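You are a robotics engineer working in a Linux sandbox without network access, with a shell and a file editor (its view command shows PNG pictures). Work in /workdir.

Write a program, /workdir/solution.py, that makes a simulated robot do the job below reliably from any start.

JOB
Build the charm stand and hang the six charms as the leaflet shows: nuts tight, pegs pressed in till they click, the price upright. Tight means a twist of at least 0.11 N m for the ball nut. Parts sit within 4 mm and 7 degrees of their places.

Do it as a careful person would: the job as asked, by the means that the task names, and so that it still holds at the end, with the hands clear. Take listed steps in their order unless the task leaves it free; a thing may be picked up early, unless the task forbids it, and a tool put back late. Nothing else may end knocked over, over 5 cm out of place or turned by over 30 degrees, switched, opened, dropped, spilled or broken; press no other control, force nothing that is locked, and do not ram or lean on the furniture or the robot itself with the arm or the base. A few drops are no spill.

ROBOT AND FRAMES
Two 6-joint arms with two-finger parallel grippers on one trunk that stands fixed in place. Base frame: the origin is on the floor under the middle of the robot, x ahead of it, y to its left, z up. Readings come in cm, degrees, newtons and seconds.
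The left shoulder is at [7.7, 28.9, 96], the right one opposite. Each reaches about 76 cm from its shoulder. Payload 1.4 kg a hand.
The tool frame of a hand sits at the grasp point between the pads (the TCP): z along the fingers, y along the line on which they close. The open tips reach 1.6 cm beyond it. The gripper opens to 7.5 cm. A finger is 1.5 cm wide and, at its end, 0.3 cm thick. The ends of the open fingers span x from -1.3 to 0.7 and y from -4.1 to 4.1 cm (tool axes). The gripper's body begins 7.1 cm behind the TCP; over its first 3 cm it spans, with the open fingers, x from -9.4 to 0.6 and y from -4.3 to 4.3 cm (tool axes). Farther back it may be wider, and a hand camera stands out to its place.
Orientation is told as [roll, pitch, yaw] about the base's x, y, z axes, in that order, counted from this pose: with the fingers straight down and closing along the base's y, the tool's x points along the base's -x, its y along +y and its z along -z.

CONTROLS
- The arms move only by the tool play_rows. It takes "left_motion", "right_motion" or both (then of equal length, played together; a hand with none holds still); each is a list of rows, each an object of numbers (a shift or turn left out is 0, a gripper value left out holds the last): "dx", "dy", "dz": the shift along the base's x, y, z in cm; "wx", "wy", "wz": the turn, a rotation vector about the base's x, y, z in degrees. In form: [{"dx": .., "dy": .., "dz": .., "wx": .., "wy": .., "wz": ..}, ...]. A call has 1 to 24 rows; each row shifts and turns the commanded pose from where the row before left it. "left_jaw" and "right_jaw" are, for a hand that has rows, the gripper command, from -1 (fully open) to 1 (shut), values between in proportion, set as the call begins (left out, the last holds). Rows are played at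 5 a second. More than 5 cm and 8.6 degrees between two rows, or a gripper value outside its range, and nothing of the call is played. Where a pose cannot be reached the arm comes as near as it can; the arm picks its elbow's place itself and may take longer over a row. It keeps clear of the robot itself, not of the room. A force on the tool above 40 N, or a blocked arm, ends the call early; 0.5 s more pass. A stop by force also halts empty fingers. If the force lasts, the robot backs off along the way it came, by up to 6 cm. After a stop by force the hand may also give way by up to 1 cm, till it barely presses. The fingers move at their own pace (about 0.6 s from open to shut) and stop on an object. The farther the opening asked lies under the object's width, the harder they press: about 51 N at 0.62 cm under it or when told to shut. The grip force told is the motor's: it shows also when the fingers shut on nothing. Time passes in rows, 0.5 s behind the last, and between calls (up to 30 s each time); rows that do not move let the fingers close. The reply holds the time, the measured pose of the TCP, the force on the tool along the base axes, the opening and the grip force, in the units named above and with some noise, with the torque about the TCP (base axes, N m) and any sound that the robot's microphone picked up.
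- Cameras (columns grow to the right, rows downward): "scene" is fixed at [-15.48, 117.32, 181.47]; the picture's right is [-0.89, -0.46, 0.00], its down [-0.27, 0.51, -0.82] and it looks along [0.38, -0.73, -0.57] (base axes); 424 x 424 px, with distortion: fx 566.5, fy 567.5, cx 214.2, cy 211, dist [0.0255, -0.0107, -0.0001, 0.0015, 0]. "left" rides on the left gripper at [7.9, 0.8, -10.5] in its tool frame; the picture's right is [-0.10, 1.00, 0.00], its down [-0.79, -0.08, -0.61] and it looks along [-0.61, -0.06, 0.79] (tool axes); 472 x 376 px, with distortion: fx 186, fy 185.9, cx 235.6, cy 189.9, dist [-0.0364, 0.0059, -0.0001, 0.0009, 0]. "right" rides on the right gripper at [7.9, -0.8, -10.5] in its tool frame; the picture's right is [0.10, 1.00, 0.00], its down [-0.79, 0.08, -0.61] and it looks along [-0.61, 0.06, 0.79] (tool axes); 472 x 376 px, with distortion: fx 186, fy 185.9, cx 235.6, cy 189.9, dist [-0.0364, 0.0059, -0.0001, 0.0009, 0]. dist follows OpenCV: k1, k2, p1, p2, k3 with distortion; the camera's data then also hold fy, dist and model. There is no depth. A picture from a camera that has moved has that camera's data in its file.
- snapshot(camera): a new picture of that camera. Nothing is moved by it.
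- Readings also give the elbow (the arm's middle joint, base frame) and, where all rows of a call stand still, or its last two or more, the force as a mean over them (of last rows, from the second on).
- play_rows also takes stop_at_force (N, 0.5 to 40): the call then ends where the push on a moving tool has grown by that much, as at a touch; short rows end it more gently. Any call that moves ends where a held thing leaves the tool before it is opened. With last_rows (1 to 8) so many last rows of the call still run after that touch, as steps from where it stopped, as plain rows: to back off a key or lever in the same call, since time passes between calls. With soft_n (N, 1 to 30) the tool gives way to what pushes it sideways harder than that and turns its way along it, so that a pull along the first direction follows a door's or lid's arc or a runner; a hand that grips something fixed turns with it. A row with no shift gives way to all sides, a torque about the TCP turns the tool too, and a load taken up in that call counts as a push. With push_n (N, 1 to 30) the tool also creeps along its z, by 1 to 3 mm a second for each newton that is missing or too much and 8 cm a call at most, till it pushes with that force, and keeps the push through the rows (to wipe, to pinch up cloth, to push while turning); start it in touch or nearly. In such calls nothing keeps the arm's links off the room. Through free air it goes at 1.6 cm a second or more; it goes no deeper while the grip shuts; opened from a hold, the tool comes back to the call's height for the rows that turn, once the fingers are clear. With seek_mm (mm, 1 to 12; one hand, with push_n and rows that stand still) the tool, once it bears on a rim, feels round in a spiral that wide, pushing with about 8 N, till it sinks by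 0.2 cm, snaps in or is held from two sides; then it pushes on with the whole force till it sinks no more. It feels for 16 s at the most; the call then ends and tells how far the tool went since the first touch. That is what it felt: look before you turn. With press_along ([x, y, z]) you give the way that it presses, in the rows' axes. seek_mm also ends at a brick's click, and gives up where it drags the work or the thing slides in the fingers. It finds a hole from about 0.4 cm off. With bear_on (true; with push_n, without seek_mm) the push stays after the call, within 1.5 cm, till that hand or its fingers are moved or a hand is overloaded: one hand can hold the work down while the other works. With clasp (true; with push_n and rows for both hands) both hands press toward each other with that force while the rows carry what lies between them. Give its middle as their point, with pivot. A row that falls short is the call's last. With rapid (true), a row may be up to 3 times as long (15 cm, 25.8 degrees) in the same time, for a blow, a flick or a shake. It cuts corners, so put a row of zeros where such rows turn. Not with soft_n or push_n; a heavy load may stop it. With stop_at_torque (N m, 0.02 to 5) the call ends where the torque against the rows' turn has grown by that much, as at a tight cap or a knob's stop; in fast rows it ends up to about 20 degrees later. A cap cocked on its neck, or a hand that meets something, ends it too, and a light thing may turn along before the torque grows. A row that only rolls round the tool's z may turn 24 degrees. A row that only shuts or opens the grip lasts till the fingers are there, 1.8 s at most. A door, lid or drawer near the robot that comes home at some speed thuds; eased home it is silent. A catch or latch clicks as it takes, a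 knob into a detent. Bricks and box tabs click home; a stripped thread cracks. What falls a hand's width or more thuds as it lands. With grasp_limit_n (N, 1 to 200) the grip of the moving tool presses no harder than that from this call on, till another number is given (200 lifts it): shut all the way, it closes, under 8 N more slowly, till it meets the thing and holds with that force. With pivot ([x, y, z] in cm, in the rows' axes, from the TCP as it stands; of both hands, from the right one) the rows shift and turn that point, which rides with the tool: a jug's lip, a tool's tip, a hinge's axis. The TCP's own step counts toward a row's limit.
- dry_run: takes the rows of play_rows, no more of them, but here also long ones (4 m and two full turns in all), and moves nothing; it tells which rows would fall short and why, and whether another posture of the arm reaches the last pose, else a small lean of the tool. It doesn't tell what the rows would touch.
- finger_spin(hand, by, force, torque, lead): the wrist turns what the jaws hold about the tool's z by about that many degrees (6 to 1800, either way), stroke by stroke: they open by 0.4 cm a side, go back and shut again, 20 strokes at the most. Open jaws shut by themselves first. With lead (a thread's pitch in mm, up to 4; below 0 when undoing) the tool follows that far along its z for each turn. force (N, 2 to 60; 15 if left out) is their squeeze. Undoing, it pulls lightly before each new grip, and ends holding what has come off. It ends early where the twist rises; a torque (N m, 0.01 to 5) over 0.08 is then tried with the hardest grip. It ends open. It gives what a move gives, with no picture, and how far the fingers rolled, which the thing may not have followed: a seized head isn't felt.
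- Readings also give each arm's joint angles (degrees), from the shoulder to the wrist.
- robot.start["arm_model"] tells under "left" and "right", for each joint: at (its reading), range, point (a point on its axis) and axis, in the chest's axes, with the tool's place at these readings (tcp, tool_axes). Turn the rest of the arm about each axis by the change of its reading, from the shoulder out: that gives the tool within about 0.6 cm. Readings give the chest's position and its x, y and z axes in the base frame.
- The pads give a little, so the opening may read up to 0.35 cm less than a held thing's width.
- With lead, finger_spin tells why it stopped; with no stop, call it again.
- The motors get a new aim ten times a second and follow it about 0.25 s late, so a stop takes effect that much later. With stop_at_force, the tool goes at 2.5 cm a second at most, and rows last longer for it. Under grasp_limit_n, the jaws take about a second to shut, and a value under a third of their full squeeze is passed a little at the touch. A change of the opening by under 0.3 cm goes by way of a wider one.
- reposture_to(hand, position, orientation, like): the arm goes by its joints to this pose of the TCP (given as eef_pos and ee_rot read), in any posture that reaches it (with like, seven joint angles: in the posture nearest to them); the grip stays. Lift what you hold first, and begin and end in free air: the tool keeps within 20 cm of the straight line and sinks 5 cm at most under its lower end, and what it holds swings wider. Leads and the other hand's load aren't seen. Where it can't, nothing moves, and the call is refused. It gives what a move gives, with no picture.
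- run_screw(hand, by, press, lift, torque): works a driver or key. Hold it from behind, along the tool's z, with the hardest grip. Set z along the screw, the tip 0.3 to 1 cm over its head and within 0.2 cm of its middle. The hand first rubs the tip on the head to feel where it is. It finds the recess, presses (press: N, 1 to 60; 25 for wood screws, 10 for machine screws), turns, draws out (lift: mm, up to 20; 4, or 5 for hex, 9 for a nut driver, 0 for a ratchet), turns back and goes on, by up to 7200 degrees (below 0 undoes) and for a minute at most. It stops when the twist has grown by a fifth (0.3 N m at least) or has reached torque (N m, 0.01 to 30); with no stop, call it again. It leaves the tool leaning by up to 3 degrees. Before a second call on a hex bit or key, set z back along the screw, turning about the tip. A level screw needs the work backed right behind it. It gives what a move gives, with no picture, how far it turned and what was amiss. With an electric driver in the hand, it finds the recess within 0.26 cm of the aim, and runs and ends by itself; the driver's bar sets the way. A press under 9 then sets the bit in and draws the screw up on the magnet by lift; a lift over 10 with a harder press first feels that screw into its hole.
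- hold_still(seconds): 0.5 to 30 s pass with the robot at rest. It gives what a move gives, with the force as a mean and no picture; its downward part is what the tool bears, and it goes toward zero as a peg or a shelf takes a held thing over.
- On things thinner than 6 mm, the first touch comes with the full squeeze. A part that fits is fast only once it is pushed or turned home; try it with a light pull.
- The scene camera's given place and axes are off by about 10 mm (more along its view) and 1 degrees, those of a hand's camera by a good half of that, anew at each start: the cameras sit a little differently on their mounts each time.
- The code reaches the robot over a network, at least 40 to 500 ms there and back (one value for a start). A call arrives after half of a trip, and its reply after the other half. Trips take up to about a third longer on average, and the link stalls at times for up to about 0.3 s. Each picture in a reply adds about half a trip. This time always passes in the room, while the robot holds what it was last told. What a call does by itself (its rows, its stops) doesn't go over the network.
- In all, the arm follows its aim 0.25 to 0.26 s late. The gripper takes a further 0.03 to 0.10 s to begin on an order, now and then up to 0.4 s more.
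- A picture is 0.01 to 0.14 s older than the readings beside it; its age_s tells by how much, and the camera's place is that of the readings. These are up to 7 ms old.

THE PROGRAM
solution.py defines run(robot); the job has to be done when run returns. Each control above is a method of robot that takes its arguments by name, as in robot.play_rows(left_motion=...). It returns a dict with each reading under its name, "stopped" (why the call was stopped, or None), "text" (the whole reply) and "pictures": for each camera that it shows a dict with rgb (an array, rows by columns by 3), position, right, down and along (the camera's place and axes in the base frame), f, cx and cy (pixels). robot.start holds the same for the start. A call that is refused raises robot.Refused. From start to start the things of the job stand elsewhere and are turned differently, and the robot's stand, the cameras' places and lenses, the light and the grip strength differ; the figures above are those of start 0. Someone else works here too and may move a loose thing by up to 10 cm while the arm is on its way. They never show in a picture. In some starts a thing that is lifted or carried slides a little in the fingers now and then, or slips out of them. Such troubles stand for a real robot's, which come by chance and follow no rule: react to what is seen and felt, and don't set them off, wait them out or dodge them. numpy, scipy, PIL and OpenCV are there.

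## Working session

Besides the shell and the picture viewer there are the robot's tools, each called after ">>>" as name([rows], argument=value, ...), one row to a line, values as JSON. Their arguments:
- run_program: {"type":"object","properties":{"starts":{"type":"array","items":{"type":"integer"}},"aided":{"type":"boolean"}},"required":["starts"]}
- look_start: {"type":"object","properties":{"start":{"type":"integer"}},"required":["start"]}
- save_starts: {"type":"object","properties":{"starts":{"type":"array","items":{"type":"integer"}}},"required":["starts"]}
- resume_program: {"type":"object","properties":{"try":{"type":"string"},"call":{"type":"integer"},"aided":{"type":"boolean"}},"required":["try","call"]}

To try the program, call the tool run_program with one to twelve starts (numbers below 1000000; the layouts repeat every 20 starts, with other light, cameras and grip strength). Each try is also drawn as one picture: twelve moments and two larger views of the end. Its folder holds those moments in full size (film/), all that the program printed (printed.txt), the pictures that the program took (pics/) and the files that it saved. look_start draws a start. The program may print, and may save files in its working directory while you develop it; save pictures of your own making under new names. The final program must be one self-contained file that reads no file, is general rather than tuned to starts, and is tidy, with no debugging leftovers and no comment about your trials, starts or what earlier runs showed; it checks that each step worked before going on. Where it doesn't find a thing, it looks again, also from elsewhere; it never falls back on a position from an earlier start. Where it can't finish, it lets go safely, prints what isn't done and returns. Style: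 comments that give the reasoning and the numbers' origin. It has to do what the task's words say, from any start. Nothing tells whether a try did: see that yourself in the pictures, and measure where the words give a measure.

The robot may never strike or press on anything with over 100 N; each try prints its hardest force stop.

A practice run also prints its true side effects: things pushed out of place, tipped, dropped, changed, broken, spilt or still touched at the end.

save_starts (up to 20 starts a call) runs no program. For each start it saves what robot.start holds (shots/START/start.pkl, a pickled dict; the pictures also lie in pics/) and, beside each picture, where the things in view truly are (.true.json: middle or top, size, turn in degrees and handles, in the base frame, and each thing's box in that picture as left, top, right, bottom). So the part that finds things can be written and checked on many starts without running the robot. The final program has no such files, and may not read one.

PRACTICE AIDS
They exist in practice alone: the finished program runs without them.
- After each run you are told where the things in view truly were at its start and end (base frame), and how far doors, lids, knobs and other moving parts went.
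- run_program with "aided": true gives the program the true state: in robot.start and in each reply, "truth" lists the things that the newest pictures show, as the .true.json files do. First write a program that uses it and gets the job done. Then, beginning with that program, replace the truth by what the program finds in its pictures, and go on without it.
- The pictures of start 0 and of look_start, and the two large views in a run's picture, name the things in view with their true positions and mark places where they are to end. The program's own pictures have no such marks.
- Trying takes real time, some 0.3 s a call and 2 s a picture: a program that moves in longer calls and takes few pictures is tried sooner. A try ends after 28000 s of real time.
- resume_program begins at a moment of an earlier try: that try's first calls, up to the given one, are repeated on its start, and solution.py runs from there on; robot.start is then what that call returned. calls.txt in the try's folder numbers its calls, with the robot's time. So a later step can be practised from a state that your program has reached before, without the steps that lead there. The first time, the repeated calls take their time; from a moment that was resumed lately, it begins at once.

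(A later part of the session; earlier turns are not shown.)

```bash
cd /workdir; for s in 89 92 99 93 81; do echo "== $s"; awk '/STEP rail/{f=1} /STEP (draw|price)/{if(f)exit} f' runs/039_start$s/log.txt | grep "PECK\|watch\|PLAN\|FAILED\|sunk\|PLACED\|clasp" | cut -c1-175 | sed 's/np.float64//g' | head -24; done
```

```text
== 89
[120|172] PLAN rail right 1.23 [0.   3.42 2.2 ] [ 0. -0. -1.] Grip []
[127|189]   clasp rail right 1.76 of 1.8
[129|191] PLAN rail right 0 [0.   3.47 2.17] [-0.    0.01 -1.  ] Grip []
[138|209]   clasp rail left 2.36 of 2.4
[142|216] PLAN rail left 0 [-0.13  0.06  1.2 ] [ 0.98 -0.19 -0.  ] NoneType [(0.0)]
[144|221]   watch 0.09 0.06 [ 7.28 10.12 -6.78]
[158|238] PECK rail 0 [False] [-0.    0.02 -0.  ] [-0.4  -0.27  0.06] [(61.2, -1.1, 92.9, -84.0, 91)]
[167|248] PECK rail 1 [False] [ 0.04 -0.05  0.02] [-0.25 -0.13  0.03] [(61.5, -1.0, 93.2, -84.0, 90)]
[175|257] PECK rail 2 [False] [-0.09  0.13  0.04] [-0.36 -0.05  0.01] [(61.3, -0.9, 93.0, -84.0, 90)]
[175|257]   watch 0.09 0.11 [13.72  7.95 -3.91]
[188|270] PECK rail 3 [False] [ 0.    0.01 -0.  ] [-0.48 -0.21  0.04] [(61.3, -1.1, 93.0, -84.0, 89)]
[198|281] PECK rail 4 [False] [-0.08  0.11  0.03] [-0.58 -0.19  0.06] [(61.2, -1.0, 93.0, -85.0, 89)]
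[208|292] PECK rail 5 [False] [ 0.06 -0.08  0.02] [-0.1  -0.28  0.04] [(61.6, -1.0, 93.2, -84.0, 88)]
[208|292]   watch 0.1 0.11 [ 8.42 13.39 -5.73]
[222|307] PECK rail 6 [False] [-0. -0. -0.] [-0.2  -0.06  0.03] [(61.6, -0.9, 93.2, -84.0, 89)]
[230|316] PECK rail 7 [False] [ 0.05 -0.1   0.01] [-0.22 -0.24  0.08] [(61.5, -1.2, 92.9, -84.0, 89)]
[240|326] PECK rail 8 [False] [-0.08  0.14  0.02] [-0.57 -0.23  0.08] [(61.2, -1.0, 93.2, -85.0, 88)]
[240|326] FAILED bridge ('rail',) it doesn't go in bridge>enter
[251|343] PLAN rail left 0 [-0.12  0.06  1.2 ] [ 0.98 -0.18 -0.04] NoneType [(0.0719101126235861)]
[254|351]   watch 0.1 0.06 [ 7.78 12.77 -6.47]
[264|364] PECK rail 0 [ True] [-0.   -0.01 -0.01] [-0.04 -0.02 -1.36] [(61.5, -1.1, 92.4, -84.0, 88)]
[264|364]   watch 0.15 0.06 [ 11.89  26.53 -15.52]
[276|379] PECK rail 0 [False] [ 0.  0. -0.] [-0.25 -0.37  0.12] [(61.4, -1.2, 91.5, -85.0, 91)]
[287|390] PECK rail 1 [False] [-0.09 -0.03  0.06] [-0.3  -0.38  0.13] [(61.4, -1.3, 91.5, -85.0, 91)]
== 92
[107|167] PLAN rail left 1.35 [ 0.   -3.42  2.2 ] [ 0. -0. -1.] Grip []
[115|185]   clasp rail left 1.76 of 1.8
[117|186] PLAN rail left 0 [ 0.   -3.48  2.2 ] [ 0.   -0.01 -1.  ] Grip []
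[127|209]   clasp rail right 2.38 of 2.4
[132|222] PLAN rail right 0 [-0.1  -0.34  1.2 ] [ 0.94 -0.33 -0.  ] NoneType [(0.001516003944535013)]
[136|235]   watch 0.09 0.09 [11.63 -9.35 -7.93]
[146|249] PECK rail 0 [ True] [-0.02 -0.02 -0.  ] [ 0.07 -0.29 -1.32] [(63.3, -9.0, 92.7, -86.0, 89)]
[146|249]   watch 0.17 0.07 [ 13.97 -33.54 -15.95]
[158|264] PECK rail 0 [False] [-0.  0.  0.] [ 0.22 -0.09  0.16] [(63.4, -8.9, 92.5, -85.0, 89)]
[164|271] PECK rail 1 [False] [ 0.06 -0.02  0.08] [0.36 0.06 0.14] [(63.5, -8.8, 92.7, -85.0, 89)]
[171|279] PECK rail 2 [False] [-0.16  0.06  0.09] [-0.05  0.04  0.17] [(63.1, -8.8, 92.4, -85.0, 89)]
[171|279]   watch 0.28 0.12 [ 29.89 -20.01 -17.15]
[182|293] PECK rail 3 [False] [ 0.01 -0.   -0.01] [0.31 0.02 0.14] [(63.4, -8.7, 92.5, -85.0, 89)]
[190|302] PECK rail 4 [False] [-0.15  0.06  0.08] [-0.06  0.07  0.17] [(63.0, -8.6, 92.5, -85.0, 89)]
[196|310] PECK rail 5 [False] [ 0.08 -0.04  0.06] [ 0.21 -0.04  0.15] [(63.3, -8.6, 92.7, -85.0, 89)]
[196|310]   watch 0.13 0.16 [  7.06 -31.22  -7.95]
[208|324] PECK rail 6 [False] [ 0.01  0.   -0.01] [0.18 0.08 0.17] [(63.2, -8.4, 92.7, -85.0, 89)]
[214|331] PECK rail 7 [False] [-0.12  0.04  0.08] [-0.07 -0.05  0.18] [(63.0, -8.5, 92.6, -85.0, 89)]
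[221|339] PECK rail 8 [False] [ 0.14 -0.06  0.1 ] [0.18 0.03 0.15] [(63.2, -8.4, 92.2, -85.0, 88)]
[221|339] FAILED bridge ('rail',) it doesn't go in bridge>enter
[232|357] PLAN rail right 0 [-0.07  0.43  1.2 ] [ 1.   -0.1  -0.01] NoneType [(0.11174508325510306)]
[235|367]   watch 0.09 0.1 [ 12.09 -12.71  -6.27]
[237|371] FAILED bridge ('rail',) out of reach bridge>enter>move>straight
[248|389] FAILED bridge ('rail',) no way to hold it bridge>fetch>chain_of
== 99
[135|219] PLAN rail left 1.23 [ 0.   -3.42  2.2 ] [ 0. -0. -1.] Grip []
[142|237]   clasp rail left 1.76 of 1.8
[144|239] PLAN rail left 0 [-0.   -3.47  2.06] [-0.   -0.01 -1.  ] Grip []
[153|264]   clasp rail right 2.34 of 2.4
[157|273] PLAN rail right 0 [-0.18 -0.11  1.21] [ 0.99 -0.17 -0.  ] NoneType [(0.0)]
[159|279]   watch 0.09 0.07 [ 12.17  -3.44 -10.2 ]
[172|297] PECK rail 0 [ True] [-0.02 -0.03  0.  ] [ 0.05 -0.13 -0.78] [(62.0, -9.2, 93.5, -81.0, 89)]
[172|297]   watch 0.13 0.07 [ 11.67 -24.93 -13.89]
[182|313] PECK rail 0 [False] [-0.01  0.01 -0.  ] [-0.06 -0.05 -0.03] [(62.3, -9.1, 92.8, -81.0, 89)]
[189|322] PECK rail 1 [False] [-0.09  0.03 -0.01] [-0.1   0.2  -0.06] [(62.1, -8.9, 92.5, -81.0, 90)]
[199|335] PECK rail 2 [False] [-0.13  0.03 -0.02] [-0.24 -0.05 -0.07] [(62.0, -9.1, 92.6, -81.0, 89)]
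[199|335]   watch 0.14 0.17 [  4.89 -42.01  -4.1 ]
[210|349] PECK rail 3 [False] [-0.01  0.01  0.01] [-0.03 -0.27  0.11] [(62.2, -9.2, 92.7, -81.0, 90)]
[217|358] PECK rail 4 [False] [-0.1   0.03  0.06] [-0.18 -0.07  0.08] [(62.1, -9.0, 93.2, -81.0, 90)]
[225|368] PECK rail 5 [False] [-0.16  0.05  0.06] [-0.21  0.05  0.09] [(62.0, -8.8, 92.8, -81.0, 90)]
[225|368]   watch 0.2 0.14 [ 24.35 -19.39 -19.21]
[235|382] PECK rail 6 [False] [ 0.01 -0.    0.01] [-0.03 -0.04 -0.01] [(62.1, -9.2, 92.7, -81.0, 89)]
[245|395] PECK rail 7 [False] [-0.11  0.02  0.  ] [-0.15  0.26 -0.05] [(62.0, -8.9, 92.7, -81.0, 89)]
[251|403] PECK rail 8 [False] [ 0.17 -0.05 -0.02] [ 0.1   0.03 -0.04] [(62.3, -9.1, 92.4, -81.0, 89)]
[251|403] FAILED bridge ('rail',) it doesn't go in bridge>enter
[263|425] PLAN rail right 0 [-1.    0.25  1.19] [ 0.89 -0.46  0.  ] NoneType [(0.38759626033271216)]
[266|435]   watch 0.08 0.07 [12.42 -9.97 -7.78]
[281|455] PECK rail 0 [ True] [ 0. -0. -0.] [ 0.05 -0.07 -0.89] [(65.0, -7.7, 93.1, -58.0, 86)]
[281|455]   watch 0.17 0.08 [ 10.16 -32.43 -11.09]
== 93
[99|206] PLAN rail right 1.23 [0.   3.42 2.2 ] [ 0. -0. -1.] Grip []
[109|239]   clasp rail right 1.77 of 1.8
[111|241] PLAN rail right 0 [-0.    3.5   2.06] [-0.    0.01 -1.  ] Grip []
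[113|246] FAILED bridge ('rail',) no free way bridge>fetch>hand_over>reach_in>travel>route
[121|282] PLAN rail right 0 [-0.    3.47  2.07] [-0.   -0.01 -1.  ] Grip []
[130|312]   clasp rail left 2.37 of 2.4
[134|322] PLAN rail left 0 [-0.11  0.34  1.19] [ 0.98 -0.17 -0.01] NoneType [(0.3920014453957209)]
[136|326]   watch 0.09 0.06 [  6.1    7.76 -12.72]
[150|350] PECK rail 0 [False] [-0.    0.02  0.  ] [-0.12  0.15  0.27] [(57.2, -10.3, 92.9, -96.0, 90)]
[159|364] PECK rail 1 [False] [-0.05  0.13  0.07] [-0.38  0.22  0.38] [(57.0, -10.4, 93.7, -96.0, 91)]
[173|386] PECK rail 2 [False] [-0.05  0.09  0.13] [-0.16  0.21  0.35] [(57.4, -10.2, 93.3, -96.0, 90)]
[173|386]   watch 0.09 0.1 [12.81  4.37 -9.63]
[189|410] PECK rail 3 [False] [0. 0. 0.] [-0.13  0.2   0.27] [(57.5, -10.2, 93.1, -96.0, 89)]
[195|418] PECK rail 4 [ True] [ 0.02 -0.08  0.02] [-0.28  0.04 -1.51] [(57.5, -10.5, 92.0, -96.0, 87)]
[195|418]   watch 0.1 0.09 [  5.92  21.78 -12.08]
[209|442] PECK rail 0 [False] [-0.01  0.    0.  ] [0.17 0.02 0.19] [(57.7, -10.9, 91.8, -97.0, 91)]
[219|458] PECK rail 1 [False] [-0.15 -0.08  0.11] [-0.35 -0.32  0.18] [(57.0, -11.1, 91.5, -97.0, 90)]
[229|473] PECK rail 2 [False] [-0.13 -0.11  0.12] [-0.28 -0.16  0.16] [(56.9, -10.8, 91.6, -97.0, 90)]
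[229|473]   watch 0.1 0.12 [15.42 -2.56 -7.22]
[240|490] PECK rail 3 [ True] [ 0.  0. -0.] [-0.12  0.11 -0.82] [(57.4, -10.6, 91.0, -97.0, 88)]
[244|496]   sunk [0.19 0.31]
[249|503] PLACED rail 192 0.97 [-0.01  0.02  0.11] [-0.01 -0.15  0.01] [(57.4, -10.6, 89.5, -97.0, 90)] [(55.3, -10.4, 74.9, -97.0, 0)]
== 81
[86|128] PLAN rail right 1.23 [0.   3.42 2.2 ] [ 0. -0. -1.] Grip []
[96|149]   clasp rail right 1.76 of 1.8
[98|151] PLAN rail right 0 [-0.01  3.6   2.25] [-0.    0.03 -1.  ] Grip []
[107|169]   clasp rail left 2.33 of 2.4
[111|178] PLAN rail left 0 [-0.03  0.09  1.22] [ 0.99  0.16 -0.  ] NoneType [(0.0)]
[113|183]   watch 0.09 0.08 [13.1  12.   -3.98]
[126|199] PECK rail 0 [False] [ 0.02  0.   -0.01] [-0.17 -0.22  0.14] [(56.5, -4.2, 93.4, -90.0, 91)]
[133|206] PECK rail 1 [False] [-0.12  0.09  0.08] [-0.19 -0.01  0.13] [(56.4, -4.1, 93.4, -90.0, 89)]
[141|215] PECK rail 2 [False] [-0.15  0.13  0.09] [-0.14  0.19  0.13] [(56.4, -3.9, 93.5, -89.0, 89)]
[141|215]   watch 0.09 0.11 [  6.51  10.45 -10.73]
[155|230] PECK rail 3 [False] [ 0.01 -0.01 -0.  ] [-0.18 -0.15  0.09] [(56.5, -4.0, 92.9, -90.0, 90)]
[162|237] PECK rail 4 [ True] [ 0.02 -0.11  0.05] [-0.37 -0.08 -1.14] [(56.4, -4.2, 92.6, -90.0, 89)]
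[162|237]   watch 0.13 0.08 [  4.93  27.89 -11.45]
[172|250] PECK rail 0 [ True] [-0.01 -0.    0.  ] [-0.14 -0.06 -0.72] [(56.7, -3.9, 91.1, -89.0, 89)]
[176|254]   sunk [0.18 0.14]
[181|259] PLACED rail 150 0.93 [-0.09  0.04  0.11] [ 0.03 -0.24  0.18] [(56.6, -3.9, 89.5, -90.0, 90)] [(54.4, -3.9, 74.9, -90.0, 0)]
```

```bash
cd /workdir; ls; wc -l src/*.py; ls runs | tail -30; df -h /workdir | tail -1
```

```text
dev
pics
runs
shots
solution.py
src
start0
v
   160 src/10_geometry.py
   142 src/20_shapes.py
   143 src/30_parts.py
   539 src/40_vision.py
    86 src/45_finding.py
   242 src/50_arms.py
   181 src/55_routes.py
   201 src/60_grips.py
   187 src/65_looking.py
   219 src/70_handling.py
   334 src/75_fitting.py
   103 src/80_nuts.py
   134 src/85_pegs.py
   205 src/90_job.py
  2876 total
037_start44
037_start45
037_start46
037_start52
037_start54
037_start56
038_start60
038_start61
038_start62
038_start63
038_start66
038_start67
038_start69
038_start71
038_start72
038_start73
038_start76
038_start79
039_start80
039_start81
039_start83
039_start86
039_start87
039_start89
039_start90
039_start91
039_start92
039_start93
039_start96
039_start99
/dev/vda        252G   11G   71G  13% /
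```

```bash
cd /workdir; cat src/70_handling.py src/75_fitting.py
```

```text
# ---------------------------------------------------------------- taking and passing parts

# The posts are a loose fit. Each is apt to lean sideways, lean back and rise by about this much.
WOBBLE = np.array([[0, 0, 0, 1.2, 0, 0], [0, 0, 0, 0, 2.0, 0], [0, 0, 0.15, 0, 0, 0]])
SEATED = np.array([0.03, 0.03, 0.05, 0.4, 0.4, 0.7])  # how exactly a part lies in its seat
AT_REST = {"post": np.array([0.035, 0.035, 0.03, 0.12, 0.12, 2.5]), "rail": np.array([0.05, 0.05, 0.03, 0.08, 0.4, 0.2])}


class Handling(Looking):
    """Picks parts up and passes them from hand to hand."""

    def __init__(self, robot):
        super().__init__(robot)
        self.homes = {}  # the parts that are on the stand, and the poses that they should have there
        self.held = {}   # each hand's width round its part
        self.origins = {}  # on what each part was, and where, before it was picked up

    def holder(self, name):
        return next((hand for hand in HANDS if self[name].parent is self.tools[hand]), None)

    def grip_on(self, name):
        return Grip(inv(self[name].local), self.width[self.holder(name)], 0, True)

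    def jostle(self, thing, by):
        """Allows for a thing's having been pushed by about that much, with all that it stands on."""
        root = self.root(thing)
        if root.name in LOOSE:
            self.doubt(root, ON_TABLE * by)
        if thing.name in self.homes and thing.name != "price":
            self.sway(self.frame() if "rail" in self.homes else [thing], min(by / 0.45, 0.9))

    def frame(self):
        return [self[name] for name in self.homes if kind_of(name) in AT_REST]

    def sway(self, parts, share):
        """Renews that share of the doubt about how the posts stand. Each takes its end of the rail along."""
        for part in parts:
            self.fade(part, self.homes[part.name], math.sqrt(1 - share ** 2))
            self.doubt(part, AT_REST[kind_of(part.name)] * share)
        for post in [part for part in parts if part.name != "rail"]:
            for wobble in WOBBLE * share:
                mode = np.zeros(len(self.cov))
                mode[post.rows] = wobble
                if "rail" in self.homes:
                    top = (carry(pose(-POST * Z)) @ wobble)[:3]
                    turn = np.degrees(np.cross(np.sign(post.local[1, 3]) * Y, top)) / (2 * POST_Y)
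                    mode[self["rail"].rows] = [*top / 2, *turn + wobble[4] / 2 * Y]
                self.cov += np.outer(mode, mode)

    def rest(self):
        """Left alone, the posts stand upright on their shoulders."""
        for part in self.frame():
            self.put(part.name, part.parent, self.homes[part.name], AT_REST[kind_of(part.name)])

    def settle(self, hand, T, within, tries=3):
        """Goes to T, and again while the tool comes to rest too far off. Returns by how much it is off."""
        for _ in range(tries):
            self.move(hand, T)
            miss = gap(self.tools[hand].pose, T)[0]
            if miss < within:
                break
            if miss > 0.7:
                self.resync(hand)
        return miss

    def clasp(self, name, hand, grip):
        """Shuts the fingers on a part, which then rides on this hand."""
        self.jaws(hand, 0, grasp_limit_n=200)
        log("  clasp", name, hand, self.width[hand], "of", grip.width)  #D
        # Round a peg they read 0.15 cm less than its head; more means that their tips have the rack's ribs.
        most = grip.width + (-0.03 if kind_of(name) == "peg" else 0.4)
        if kind_of(name) == "peg" and self.width[hand] > most:
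            self.jaws(hand, grip.width + GAP)
            self.withdraw(hand, -0.35 * self[name].pose[:3, 0])
            self.jaws(hand, 0)
        self.jostle(self[name], 0.2)
        if not max(grip.width - 0.4, 0.12) < self.width[hand] < most:
            raise Failed("the fingers missed it")
        self.held[hand] = self.width[hand]
        # The pads have squared the part and brought it to their middle.
        G = inv(self[name].pose) @ self.tools[hand].pose
        axis = grip.pose[:3, 1]
        G = turned(G, np.degrees(np.cross(G[:3, 1], axis)), G[:3, 3])
        G = shifted(G, axis * (axis @ (grip.pose[:3, 3] - G[:3, 3])))
        self.put(name, self.tools[hand], inv(G), np.zeros(6))
        self.loosen(name, 2.5 if kind_of(name) == "peg" else 1)  # a round head rolls and swivels between the pads

    def feel(self, name):
        """Makes sure that a part is still between the fingers."""
        hand = self.holder(name)
        if self.width[hand] < max(self.held[hand] - 0.45, 0.08):
            self.forget(name)
            raise Failed("it has slipped out")

    def loosen(self, name, by):
        """Allows for a held part's having slid or swivelled between the pads."""
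        thing = self[name]
        A = carry(inv(thing.local)) * IN_FINGERS * by
        self.cov[thing.rows, thing.rows] += A @ A.T

    def reach_in(self, name, hand, grip, approach):
        """Brings the open hand round a part, by way of a look from the shift approach."""
        def target():
            return self[name].pose @ grip.pose

        def check():
            before = target()
            self.look(hand)
            log("  CHECK", name, self[name].seen, self[name].agreement)  #D
            if gap(before, target())[0] > 1.5:
                raise Failed("it has been moved")

        self.travel(hand, shifted(target(), approach), grip.width + GAP)
        check()
        self.exits[hand] = approach
        self.move(hand, shifted(target(), 0.5 * approach))
        check()
        if self.settle(hand, target(), 0.25) > 0.7:
            raise Failed("the fingers don't get round it")
        log("  at grip", (inv(target()) @ self.tools[hand].pose)[:3, 3], rotvec(inv(target()) @ self.tools[hand].pose))  #D

    def pick(self, name, hold):
        hand, grip = hold.hand, hold.grip._replace(pose=hold.turn @ hold.grip.pose)
        rack, local = self[name].parent, self[name].local
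        self.origins[name] = rack, local
        self.reach_in(name, hand, grip, hold.approach)
        self.clasp(name, hand, grip)
        low = self[name].pose
        self.exits[hand] = LIFT
        self.withdraw(hand, LIFT)
        self.look(hand)
        rise = self[name].pose[2, 3] - low[2, 3]
        log("  PICKED", name, self[name].seen, self[name].agreement, rise)  #D
        if rack and self.width[hand] < 0.08:
            self.put(name, rack, local, 3 * IN_RACK)
            raise Failed("it has slipped out")
        self.feel(name)
        if rise < 1.8 and rack:
            # It has slid far down the fingers and is still in its slot, so it is put back.
            self.withdraw(hand, -rise * Z, 0.4)
            self.jaws(hand, grip.width + GAP)
            self.put(name, rack, local, 3 * IN_RACK)
            raise Failed("it has slid in the fingers")
        if rise < 2.6:
            self.withdraw(hand, LIFT - rise * Z)

    def grab(self, name, hold, force):
        """Takes hold of a part that stays where it is."""
        self.reach_in(name, hold.hand, hold.grip._replace(pose=hold.turn @ hold.grip.pose), hold.approach)
        self.jaws(hold.hand, 0, grasp_limit_n=force)
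        self.jostle(self[name], 0.3)
        if abs(self.width[hold.hand] - hold.grip.width) > 0.5:
            raise Failed("the fingers missed it")

    def leave(self, hand, approach, slack=GAP):
        """Opens the fingers and draws them away from the stand."""
        self.ease(hand)
        self.jaws(hand, self.width[hand] + slack, grasp_limit_n=200)
        self.exits[hand] = approach
        self.withdraw(hand, approach)
        del self.exits[hand]
        self.busy.discard(hand)
        self.jostle(self["plinth"], 0.3)
        self.rest()

    def hand_over(self, name, grip, place):
        giver = self.holder(name)
        taker = OTHER[giver]
        self.travel(giver, place @ inv(self[name].local))
        self.feel(name)
        self.look(giver)
        self.reach_in(name, taker, grip, -APPROACH * (place @ grip.pose)[:3, 2])
        self.clasp(name, taker, grip)
        self.jaws(giver, self.width[giver] + GAP)
        self.exits[giver] = -APPROACH * self.tools[giver].pose[:3, 2]
        self.withdraw(giver, self.exits[giver])
        self.exits.clear()
        self.look(taker)
        self.park(giver)

    def set_down(self, name, hold, base, local):
        hand = hold.hand

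        def above(height):
            return shifted((base.pose @ local if base else local) @ hold.turn, height * Z) @ inv(self[name].local)

        self.travel(hand, above(2.0))
        self.feel(name)
        for height in (0.9, 0.3):
            self.look(hand)
            self.settle(hand, above(height), 0.12)
        self.move(hand, above(-0.2), pace=0.4, free=False)
        self.ease(hand)
        self.jaws(hand, self.width[hand] + GAP)
        self.put(name, base, local if base else flat(*self[name].pose[:2, 3], 0), [0.3, 0.3, 0, 0, 0, 0])
        self.withdraw(hand, hold.approach)
        self.look(hand)
        self.park(hand)

    def lay_down(self, hand):
        """Lets go of the hand's load where it lies lowest on a free part of the table."""
        obstacles, back = self.obstacles([hand]), inv(self.tools[hand].pose)
        load = [(thing.shape, back @ thing.pose) for thing in self.load(hand)]
        options = []
        for spot, *angles in itertools.product(self.spots[::2], range(-90, 91, 30), range(0, 91, 15), range(-90, 91, 30)):
            T = tool(spot, *angles)
            part = [(shape, T @ local) for shape, local in load]
            heights = [apply(B, shape.corners)[:, 2] for shape, B in part + self.gripper(hand, T, self.width[hand] + GAP)]
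            rise = TABLE + 0.4 - np.concatenate(heights).min()
            options.append((heights[0].mean() + rise, shifted(T, rise * Z)))
        for _, T in sorted(options, key=lambda option: option[0]):
            q = self.aim_at(hand, T)
            if leeway(q) > 8 and obstacles.room(self.arm(hand, q, OPEN)[:3] + [(shape, T @ local) for shape, local in load]) > 0.3:
                self.travel(hand, shifted(T, LIFT))
                self.withdraw(hand, -LIFT, 0.6)
                self.jaws(hand, self.width[hand] + GAP)
                self.forget(self.load(hand)[0].name)
                return self.withdraw(hand, 2 * LIFT)
        raise Failed("no room to lay it down")
# ---------------------------------------------------------------- putting parts in

# Where a part goes: on which thing, its pose there, the way out and how deep it goes in.
# Each of its leading points, the tips, has a mouth: a point on some thing.
# Let go there, it settles by so much.
Seat = namedtuple("Seat", "base local out depth tips mouths settles", defaults=[0.0])
HOVER = 0.5
PITCH, THREAD = 0.1, 0.62  # the studs' M6 thread, and how far a nut goes on it
DROP = RING - 0.24 - 0.4  # a ring of 0.24 cm wire sinks by this much onto a peg of 0.4 cm radius
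HANG = 1.8   # how far from the rail the leaflet shows the charms
CATCH = 0.08  # about how far off its middle a chamfered hole still takes a part


class Fitting(Handling):
    """Brings a part to its seat and feels it in."""

    def goal(self, seat):
        return self[seat.base].pose @ seat.local

    def outward(self, seat):
        return self[seat.base].pose[:3, :3] @ seat.out

    def offsets(self, name, seat):
        """From each mouth to its tip."""
        return apply(self[name].pose, seat.tips) - [apply(self[thing].pose, point) for thing, point in seat.mouths]

    def heights(self, name, seat):
        return self.offsets(name, seat) @ self.outward(seat)

    def tool_for(self, name, seat, height, aside=0):
        """The tool's pose that has the tips that far before their mouths."""
        goal = self.goal(seat)
        mouths = [apply(self[thing].pose, point) for thing, point in seat.mouths]
        shift = np.mean(mouths - apply(goal, seat.tips), axis=0) + height * self.outward(seat) + aside
        return shifted(goal, shift) @ inv(self[name].local)

    def end_holds(self, name, seat, lift=0.0, **limits):
        """The holds in which the part can be brought to within lift of its seat."""
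        out = self.outward(seat)
        return self.holds(name, shifted(self.goal(seat), lift * out), (seat.depth + 1.5 - lift) * out, **limits)

    def fetch(self, name, seat, **limits):
        """Gets the part into a hand that can fit it, and returns that hold."""
        ends = self.end_holds(name, seat, **limits)
        # A grip with which the step has just failed is given up readily, a new one reluctantly.
        for bias in (4 * self.whim, -1, -5, -9, -99, -99):
            hand, fitting = self.holder(name), []
            if hand:
                starts = [Hold(0, hand, self.grip_on(name), np.eye(4), None)]
                if hand in limits.get("hands", HANDS):
                    fitting = self.end_holds(name, seat, **{**limits, "grips": [starts[0].grip], "hands": [hand]})
            else:
                starts = self.starts(name)
            start, change, place = self.chain_of(name, starts, ends + [end._replace(cost=end.cost + bias) for end in fitting])
            log("PLAN", name, start.hand, start.cost, start.grip.pose[:3, 3], start.grip.pose[:3, 2], type(change).__name__, [end.cost for end in fitting])  #D
            if not hand:
                self.pick(name, start)
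            elif not change:
                self.relabel(name, inv(fitting[0].turn))
                return fitting[0]
            elif isinstance(change, Hold):
                self.set_down(name, change, *place)
            else:
                self.hand_over(name, change, place)
        raise Failed("no grip for its place")

    def relabel(self, name, turn):
        """Counts a symmetric part as turned in itself."""
        thing, A = self[name], carry(inv(turn))
        thing.local = thing.local @ turn
        self.cov[thing.rows] = A @ self.cov[thing.rows]
        self.cov[:, thing.rows] = self.cov[:, thing.rows] @ A.T

    def tip_motions(self, name, seat):
        """How each tip moves with each joint."""
        hand = self.holder(name)
        _, points, axes = self.joints[hand].links(self.q[hand])
        return [np.radians(np.cross(axes, tip - points)).T for tip in apply(self[name].pose, seat.tips)]

    def landing(self, name, seat, error):
        """Where the tips will meet their mouths, and how that changes with each joint.

        From above they come by the shoulder alone, which is the smoothest joint."""
        out, motions, places = self.outward(seat), [], []
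        for J, offset in zip(self.tip_motions(name, seat), self.offsets(name, seat) - error):
            way = J[:, 1] if out[2] > 0.7 else out
            project = np.eye(3) - np.outer(way, out) / (way @ out)
            motions.append(project @ J)
            places.append(project @ offset)
        return np.vstack(motions), np.array(places)

    def line_up(self, name, seat, height, error, within=0.06):
        """Inches the tips in line with their mouths, and that far before them."""
        hand, out = self.holder(name), self.outward(seat)
        # The height matters less. A degree of tilt matters as much as 0.3 mm, and more on a long part.
        weight = max(0.03, 0.006 * self[name].shape.solids[0][2])
        for attempt in range(10):
            J, places = self.landing(name, seat, error)
            high = (self.offsets(name, seat) - error) @ out - height
            log("    line", places.ravel(), high)  #D
            J = np.vstack([J, 0.3 * out @ self.tip_motions(name, seat), weight * jacobian(hand, self.q[hand])[3:]])
            tilt = weight * rotvec(self[name].pose @ inv(self.goal(seat)))
            step = surest_step(J, np.hstack([places.ravel(), 0.3 * high, tilt]), self.q[hand])
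            lined = np.linalg.norm(places, axis=1).max() < within * (1 + attempt / 6)
            if not step.any() or lined and -0.25 < high.mean() < (0.5 if out[2] > 0.7 else 0.2) and norm(tilt) < 0.15:
                return
            self.inch(hand, step)

    def dip(self, name, seat, by):
        """Lowers the part by the shoulder, with the other joints braced against the touch."""
        hand, J = self.holder(name), np.mean(self.tip_motions(name, seat), axis=0)
        self.inch(hand, np.eye(6)[1] * by / -J[2, 1], -0.5 * np.tanh(J[2] / 0.1))

    def bear_down(self, name, seat, error):
        """Lowers the tips to 0.6 cm past their mouths, or till they bear on the rims with a newton, and rubs them there."""
        for _ in range(3):
            self.dip(name, seat, (self.offsets(name, seat) - error)[:, 2].max() + 0.6)
            if (self.offsets(name, seat) - error)[:, 2].max() < 0.15:
                break
        self.wiggle(self.holder(name))

    def guesses(self, name, seat, count=500):
        """Errors that the estimate of the tips may have, most of all along the sight of the hand that holds them."""
        thing, eye = self[name], self.eyes[self.holder(name)]
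        J = np.vstack([thing.pose[:3, :3] @ (carry(pose(-np.asarray(tip))) @ self.relative(self[base], thing))[:3]
                       for tip, (base, _) in zip(seat.tips, seat.mouths)])
        errors = self.random.multivariate_normal(np.zeros(len(J)), 0.5 * J @ self.cov @ J.T, count).reshape(count, -1, 3)
        sight = unit(apply(thing.pose, seat.tips).mean(0) - eye.pose[:3, 3])
        return errors + self.random.normal(size=(count, 1, 1)) * 0.14 * sight + self.random.normal(size=(count, 1, 3)) * 0.05

    def bring(self, name, seat, height):
        """Carries the part to that far before its opening."""
        hand, before = self.holder(name), self.goal(seat)
        self.travel(hand, self.tool_for(name, seat, height))
        self.feel(name)
        self.look(hand)
        self.exits[hand] = (seat.depth + 1) * self.outward(seat)
        if gap(before, self.goal(seat))[0] > 1.5:
            raise Failed("the stand has been moved")

    def hover(self, name, seat):
        """Brings the part to its opening, and the other hand's camera to where it sees that best."""
        other = OTHER[self.holder(name)]
        self.bring(name, seat, 1.8)
        self.watch(other, self[name], self[seat.base], seat.tips)
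        self.look(other)

    def review(self, name, seat, by=0.1):
        """Looks with both cameras at a part that may have pushed the stand by that much, and returns its offsets."""
        self.feel(name)
        self.jostle(self[seat.mouths[0][0]], by)
        self.loosen(name, 0.25)
        self.glance()
        return self.offsets(name, seat)

    def peck(self, name, seat, error):
        """Lowers the tips past their mouths. Returns which went in; unless all did, it rises again."""
        self.bear_down(name, seat, error)
        offsets = self.review(name, seat)
        # A part that sticks in the mouth looks much like one on the rim, so that gets a second nudge.
        if -0.42 < (offsets - error)[:, 2].max() < -0.15:
            self.dip(name, seat, 0.5)
            self.wiggle(self.holder(name))
            offsets = self.review(name, seat)
        sunk = ((offsets - error)[:, 2] < -0.36) & (np.linalg.norm(offsets[:, :2], axis=1) < 0.9)
        if not sunk.all():
            self.dip(name, seat, -HOVER - 0.2)
            self.rest()
        return sunk, offsets

    def enter(self, name, seat, probe):
        """Probes with the part until it goes into its opening, and returns how far aside it then seems to be.

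        Each miss rules out the errors with which it would have gone in, and tells the rim's height.
        After three misses the other hand looks from elsewhere."""
        hand, out = self.holder(name), self.outward(seat)
        rubbed = unit(np.cross(out, np.cross(self.tip_motions(name, seat)[0][:, 0], out)))

        def chance(misses):
            """That a tip goes in when it lands so far off; along the rubbing it may be farther."""
            misses = misses - 0.6 * (misses @ rubbed)[..., None] * rubbed
            return np.exp(-0.5 * (np.linalg.norm(np.cross(misses, out), axis=-1) / CATCH) ** 2)

        self.move(hand, self.tool_for(name, seat, HOVER + 0.2))
        for attempt in range(9):
            if attempt in (3, 6):
                self.doubt(self[name], [0.15, 0.15, 0.15, 0, 0, 0])
                self.watch(OTHER[hand], self[name], self[seat.base], seat.tips, anew=True)
                self.look(OTHER[hand])
            if attempt % 3 == 0:
                self.glance()
                errors = self.guesses(name, seat)
                odds, near = np.ones(len(errors)), chance(errors[:, None] - errors).min(-1)
            best = near[(near @ odds).argmax()] * odds
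            error = np.tensordot(best / best.sum(), errors, 1)
            self.line_up(name, seat, HOVER, error)
            log("  lined", self.offsets(name, seat).ravel(), self.uncertainty(self[name], self[seat.base], seat.tips[0])[:3], "elbow", self.q[hand][2])  #D
            landing = self.landing(name, seat, error)[1] + error
            sunk, offsets = probe(name, seat, error)
            log("PECK", name, attempt, sunk, error.ravel(), offsets.ravel(), truth(name.split()[0])[:2])  #D
            if sunk.all():
                return offsets.mean(0) - (offsets.mean(0) @ out) * out
            caught = chance(landing - errors)
            odds *= np.where(sunk, caught + 0.05, 1 - 0.8 * caught).prod(1)
            odds *= np.exp(-0.5 * (((offsets - errors) @ out)[:, ~sunk].min(1) / (0.06 * (1 + attempt % 3))) ** 2) + 0.01
        raise Failed("it doesn't go in")

    def let_go(self, name, seat, hold, slack=GAP, short=0.0):
        """Leaves the part that far short of its seat, draws the hand away and sees whether the part has stayed."""
        self.homes[name] = seat.local
        self.put(name, self[seat.base], shifted(seat.local, short * seat.out), SEATED)
        self.leave(hold.hand, hold.approach, slack)
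        self.doubt(self[name], np.r_[np.abs(seat.out) * 0.3, 0, 0, 0])
        self.glance()
        log("PLACED", name, self[name].seen, self[name].agreement, (inv(seat.local) @ self[name].local)[:3, 3], rotvec(inv(seat.local) @ self[name].local), truth(name.split()[0])[:2], truth("plinth"))  #D
        self.rest()
        if self[name].seen > 15 and self[name].agreement < 0.2 and kind_of(name) != "peg":
            del self.homes[name]
            self.forget(name)
            raise Failed("it hasn't stayed")

    def shows(self, name, base, local):
        """Whether a close look finds a part at that pose; if so, it is entered there."""
        thing = self.put(name, base, local, [0.3, 0.3, 0.1, 1, 1, 1] if base else 0.5 * ON_TABLE)
        for hand in sorted(HANDS, key=lambda hand: norm(thing.pose[:3, 3] - arm_base(hand))):
            self.watch(hand, thing, self.root(thing), [0 * X])
            self.look(hand)
            log("  SHOWS", name, base and base.name, thing.seen, thing.agreement)  #D
            if thing.seen > 15:
                break
        # Straight edges are found easily, on other things too, so more of them have to agree.
        if thing.seen > 8 and thing.agreement > (0.35 if kind_of(name) in ("nut", "peg", "charm") else 0.65):
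            return True
        self.forget(name)
        return False

    def find(self, name, seat):
        """Looks for a part that has got away: in its seat, and where it came from."""
        if seat and self.shows(name, self[seat.base], shifted(seat.local, seat.settles * Z)):
            self.homes[name] = shifted(seat.local, min(seat.settles, 0) * Z)
        elif not self.shows(name, *self.origins[name]):
            raise Failed(f"the {name} is lost")

    def sink(self, name, seat, hold, aside):
        """Lowers a part that has entered, with a light push at the end. Its weight does the last millimetres."""
        self.move(hold.hand, self.tool_for(name, seat, -seat.depth, aside), pace=0.5, free=False)
        for _ in range(2):
            self.push({hold.hand: (-3 * self.outward(seat), apply(self[name].pose, seat.tips).mean(0))})
            heights = self.review(name, seat, 0.15)[:, 2]
            log("  sunk", heights + seat.depth)  #D
            if heights.max() < 0.45 - seat.depth:
                return self.let_go(name, seat, hold)
            self.wiggle(hold.hand)
        raise Failed("it sticks")

    def tilted(self, seat, side, angle):
        """The seats of a part's two tips when it is tilted by an angle, so that the one on that side leads."""
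        order = (0, 1) if side == "left" else (1, 0)
        tilt = turned(seat.local, (order[0] - order[1]) * angle * X, seat.local[:3, 3])
        return [seat._replace(local=tilt, tips=[seat.tips[k]], mouths=[seat.mouths[k]]) for k in order]

    def install(self, name, seat):
        hold = self.fetch(name, seat)
        self.hover(name, seat)
        self.sink(name, seat, hold, self.enter(name, seat, self.peck))

    def bridge(self, name, seat):
        """Both studs are seldom met at once, so the rail is tilted and goes on one after the other."""
        hold = self.fetch(name, seat)
        ends = self.tilted(seat, OTHER[hold.hand], 2.8)  # by 1.4 cm over its length
        self.hover(name, ends[0])
        self.enter(name, ends[0], self.peck)
        # The first post now leans wherever the rail goes.
        post = ends[0].mouths[0][0]
        home = self.homes.pop(post)
        try:
            self.doubt(self[post], 1.5 * WOBBLE.sum(0))
            self.watch(OTHER[hold.hand], self[name], self[seat.base], ends[1].tips)
            aside = self.enter(name, ends[1], self.peck)
        finally:
            self.homes[post] = home
        self.rest()
        self.sink(name, seat, hold, aside)

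    def slot_in(self, name, seat):
        """The slot is only 1 mm longer than the board, so one corner goes in first, and then against the slot's end."""
        hold = self.fetch(name, seat)
        corner = self.tilted(seat, hold.hand, 6)[0]
        (base, end), = corner.mouths
        inward = -np.sign(end[1]) * Y
        corner = corner._replace(mouths=[(base, end + 0.6 * inward)])
        self.hover(name, corner)
        aside = self.enter(name, corner, self.peck)
        # Aiming 0.7 cm past the end presses on it with about a newton, too little to move the stand.
        inward = self[base].pose[:3, :3] @ inward
        aside = aside - (aside @ inward + 0.7) * inward
        self.move(hold.hand, self.tool_for(name, corner, -0.5, aside - 0.6 * inward), pace=0.3, free=False)
        self.sink(name, seat, hold, aside)


def post_seat(side):
    hole = (POST_X, side * POST_Y, PLINTH_TOP)
    return Seat("plinth", pose(hole), Z, TENON, [-TENON * Z], [("plinth", hole)])


def rail_seat(left, right):
    return Seat("plinth", pose((POST_X, 0, PLINTH_TOP + POST)), Z, STUD, [POST_Y * Y, -POST_Y * Y],
                [(post, (POST + STUD) * Z) for post in (left, right)])


def nut_seat(side):
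    stud = (0, side * POST_Y, STUD)
    return Seat("rail", pose((0, side * POST_Y, RAIL_HEIGHT)), Z, STUD - RAIL_HEIGHT, [0 * Z], [("rail", stud)], THREAD)


def price_seat():
    return Seat("plinth", pose((SLOT_X, 0, PLINTH_TOP - SLOT_DEPTH)), Z, SLOT_DEPTH, [3 * Y, -3 * Y],
                [("plinth", (SLOT_X, y, PLINTH_TOP)) for y in (3, -3)])


def peg_seat(i):
    hole = (-0.9, peg_y(i), PEG_Z)
    return Seat("rail", pose(hole), -X, PIN, [PIN * X], [("rail", hole)])


def charm_seat(i):
    """The ring round the middle of its peg; its mouth is the peg's head."""
    return Seat("rail", pose((-0.9 - HANG, peg_y(i), PEG_Z)), -X, -PEG_END - HANG, [0 * X],
                [("rail", (-0.9 + PEG_END, peg_y(i), PEG_Z))], -DROP)


def header_seat():
    return Seat("rail", pose(RAIL_HEIGHT * Z), Z, DOWEL, [(0, y, -DOWEL) for y in (DOWEL_Y, -DOWEL_Y)],
                [("rail", (0, y, RAIL_HEIGHT)) for y in (DOWEL_Y, -DOWEL_Y)])
```

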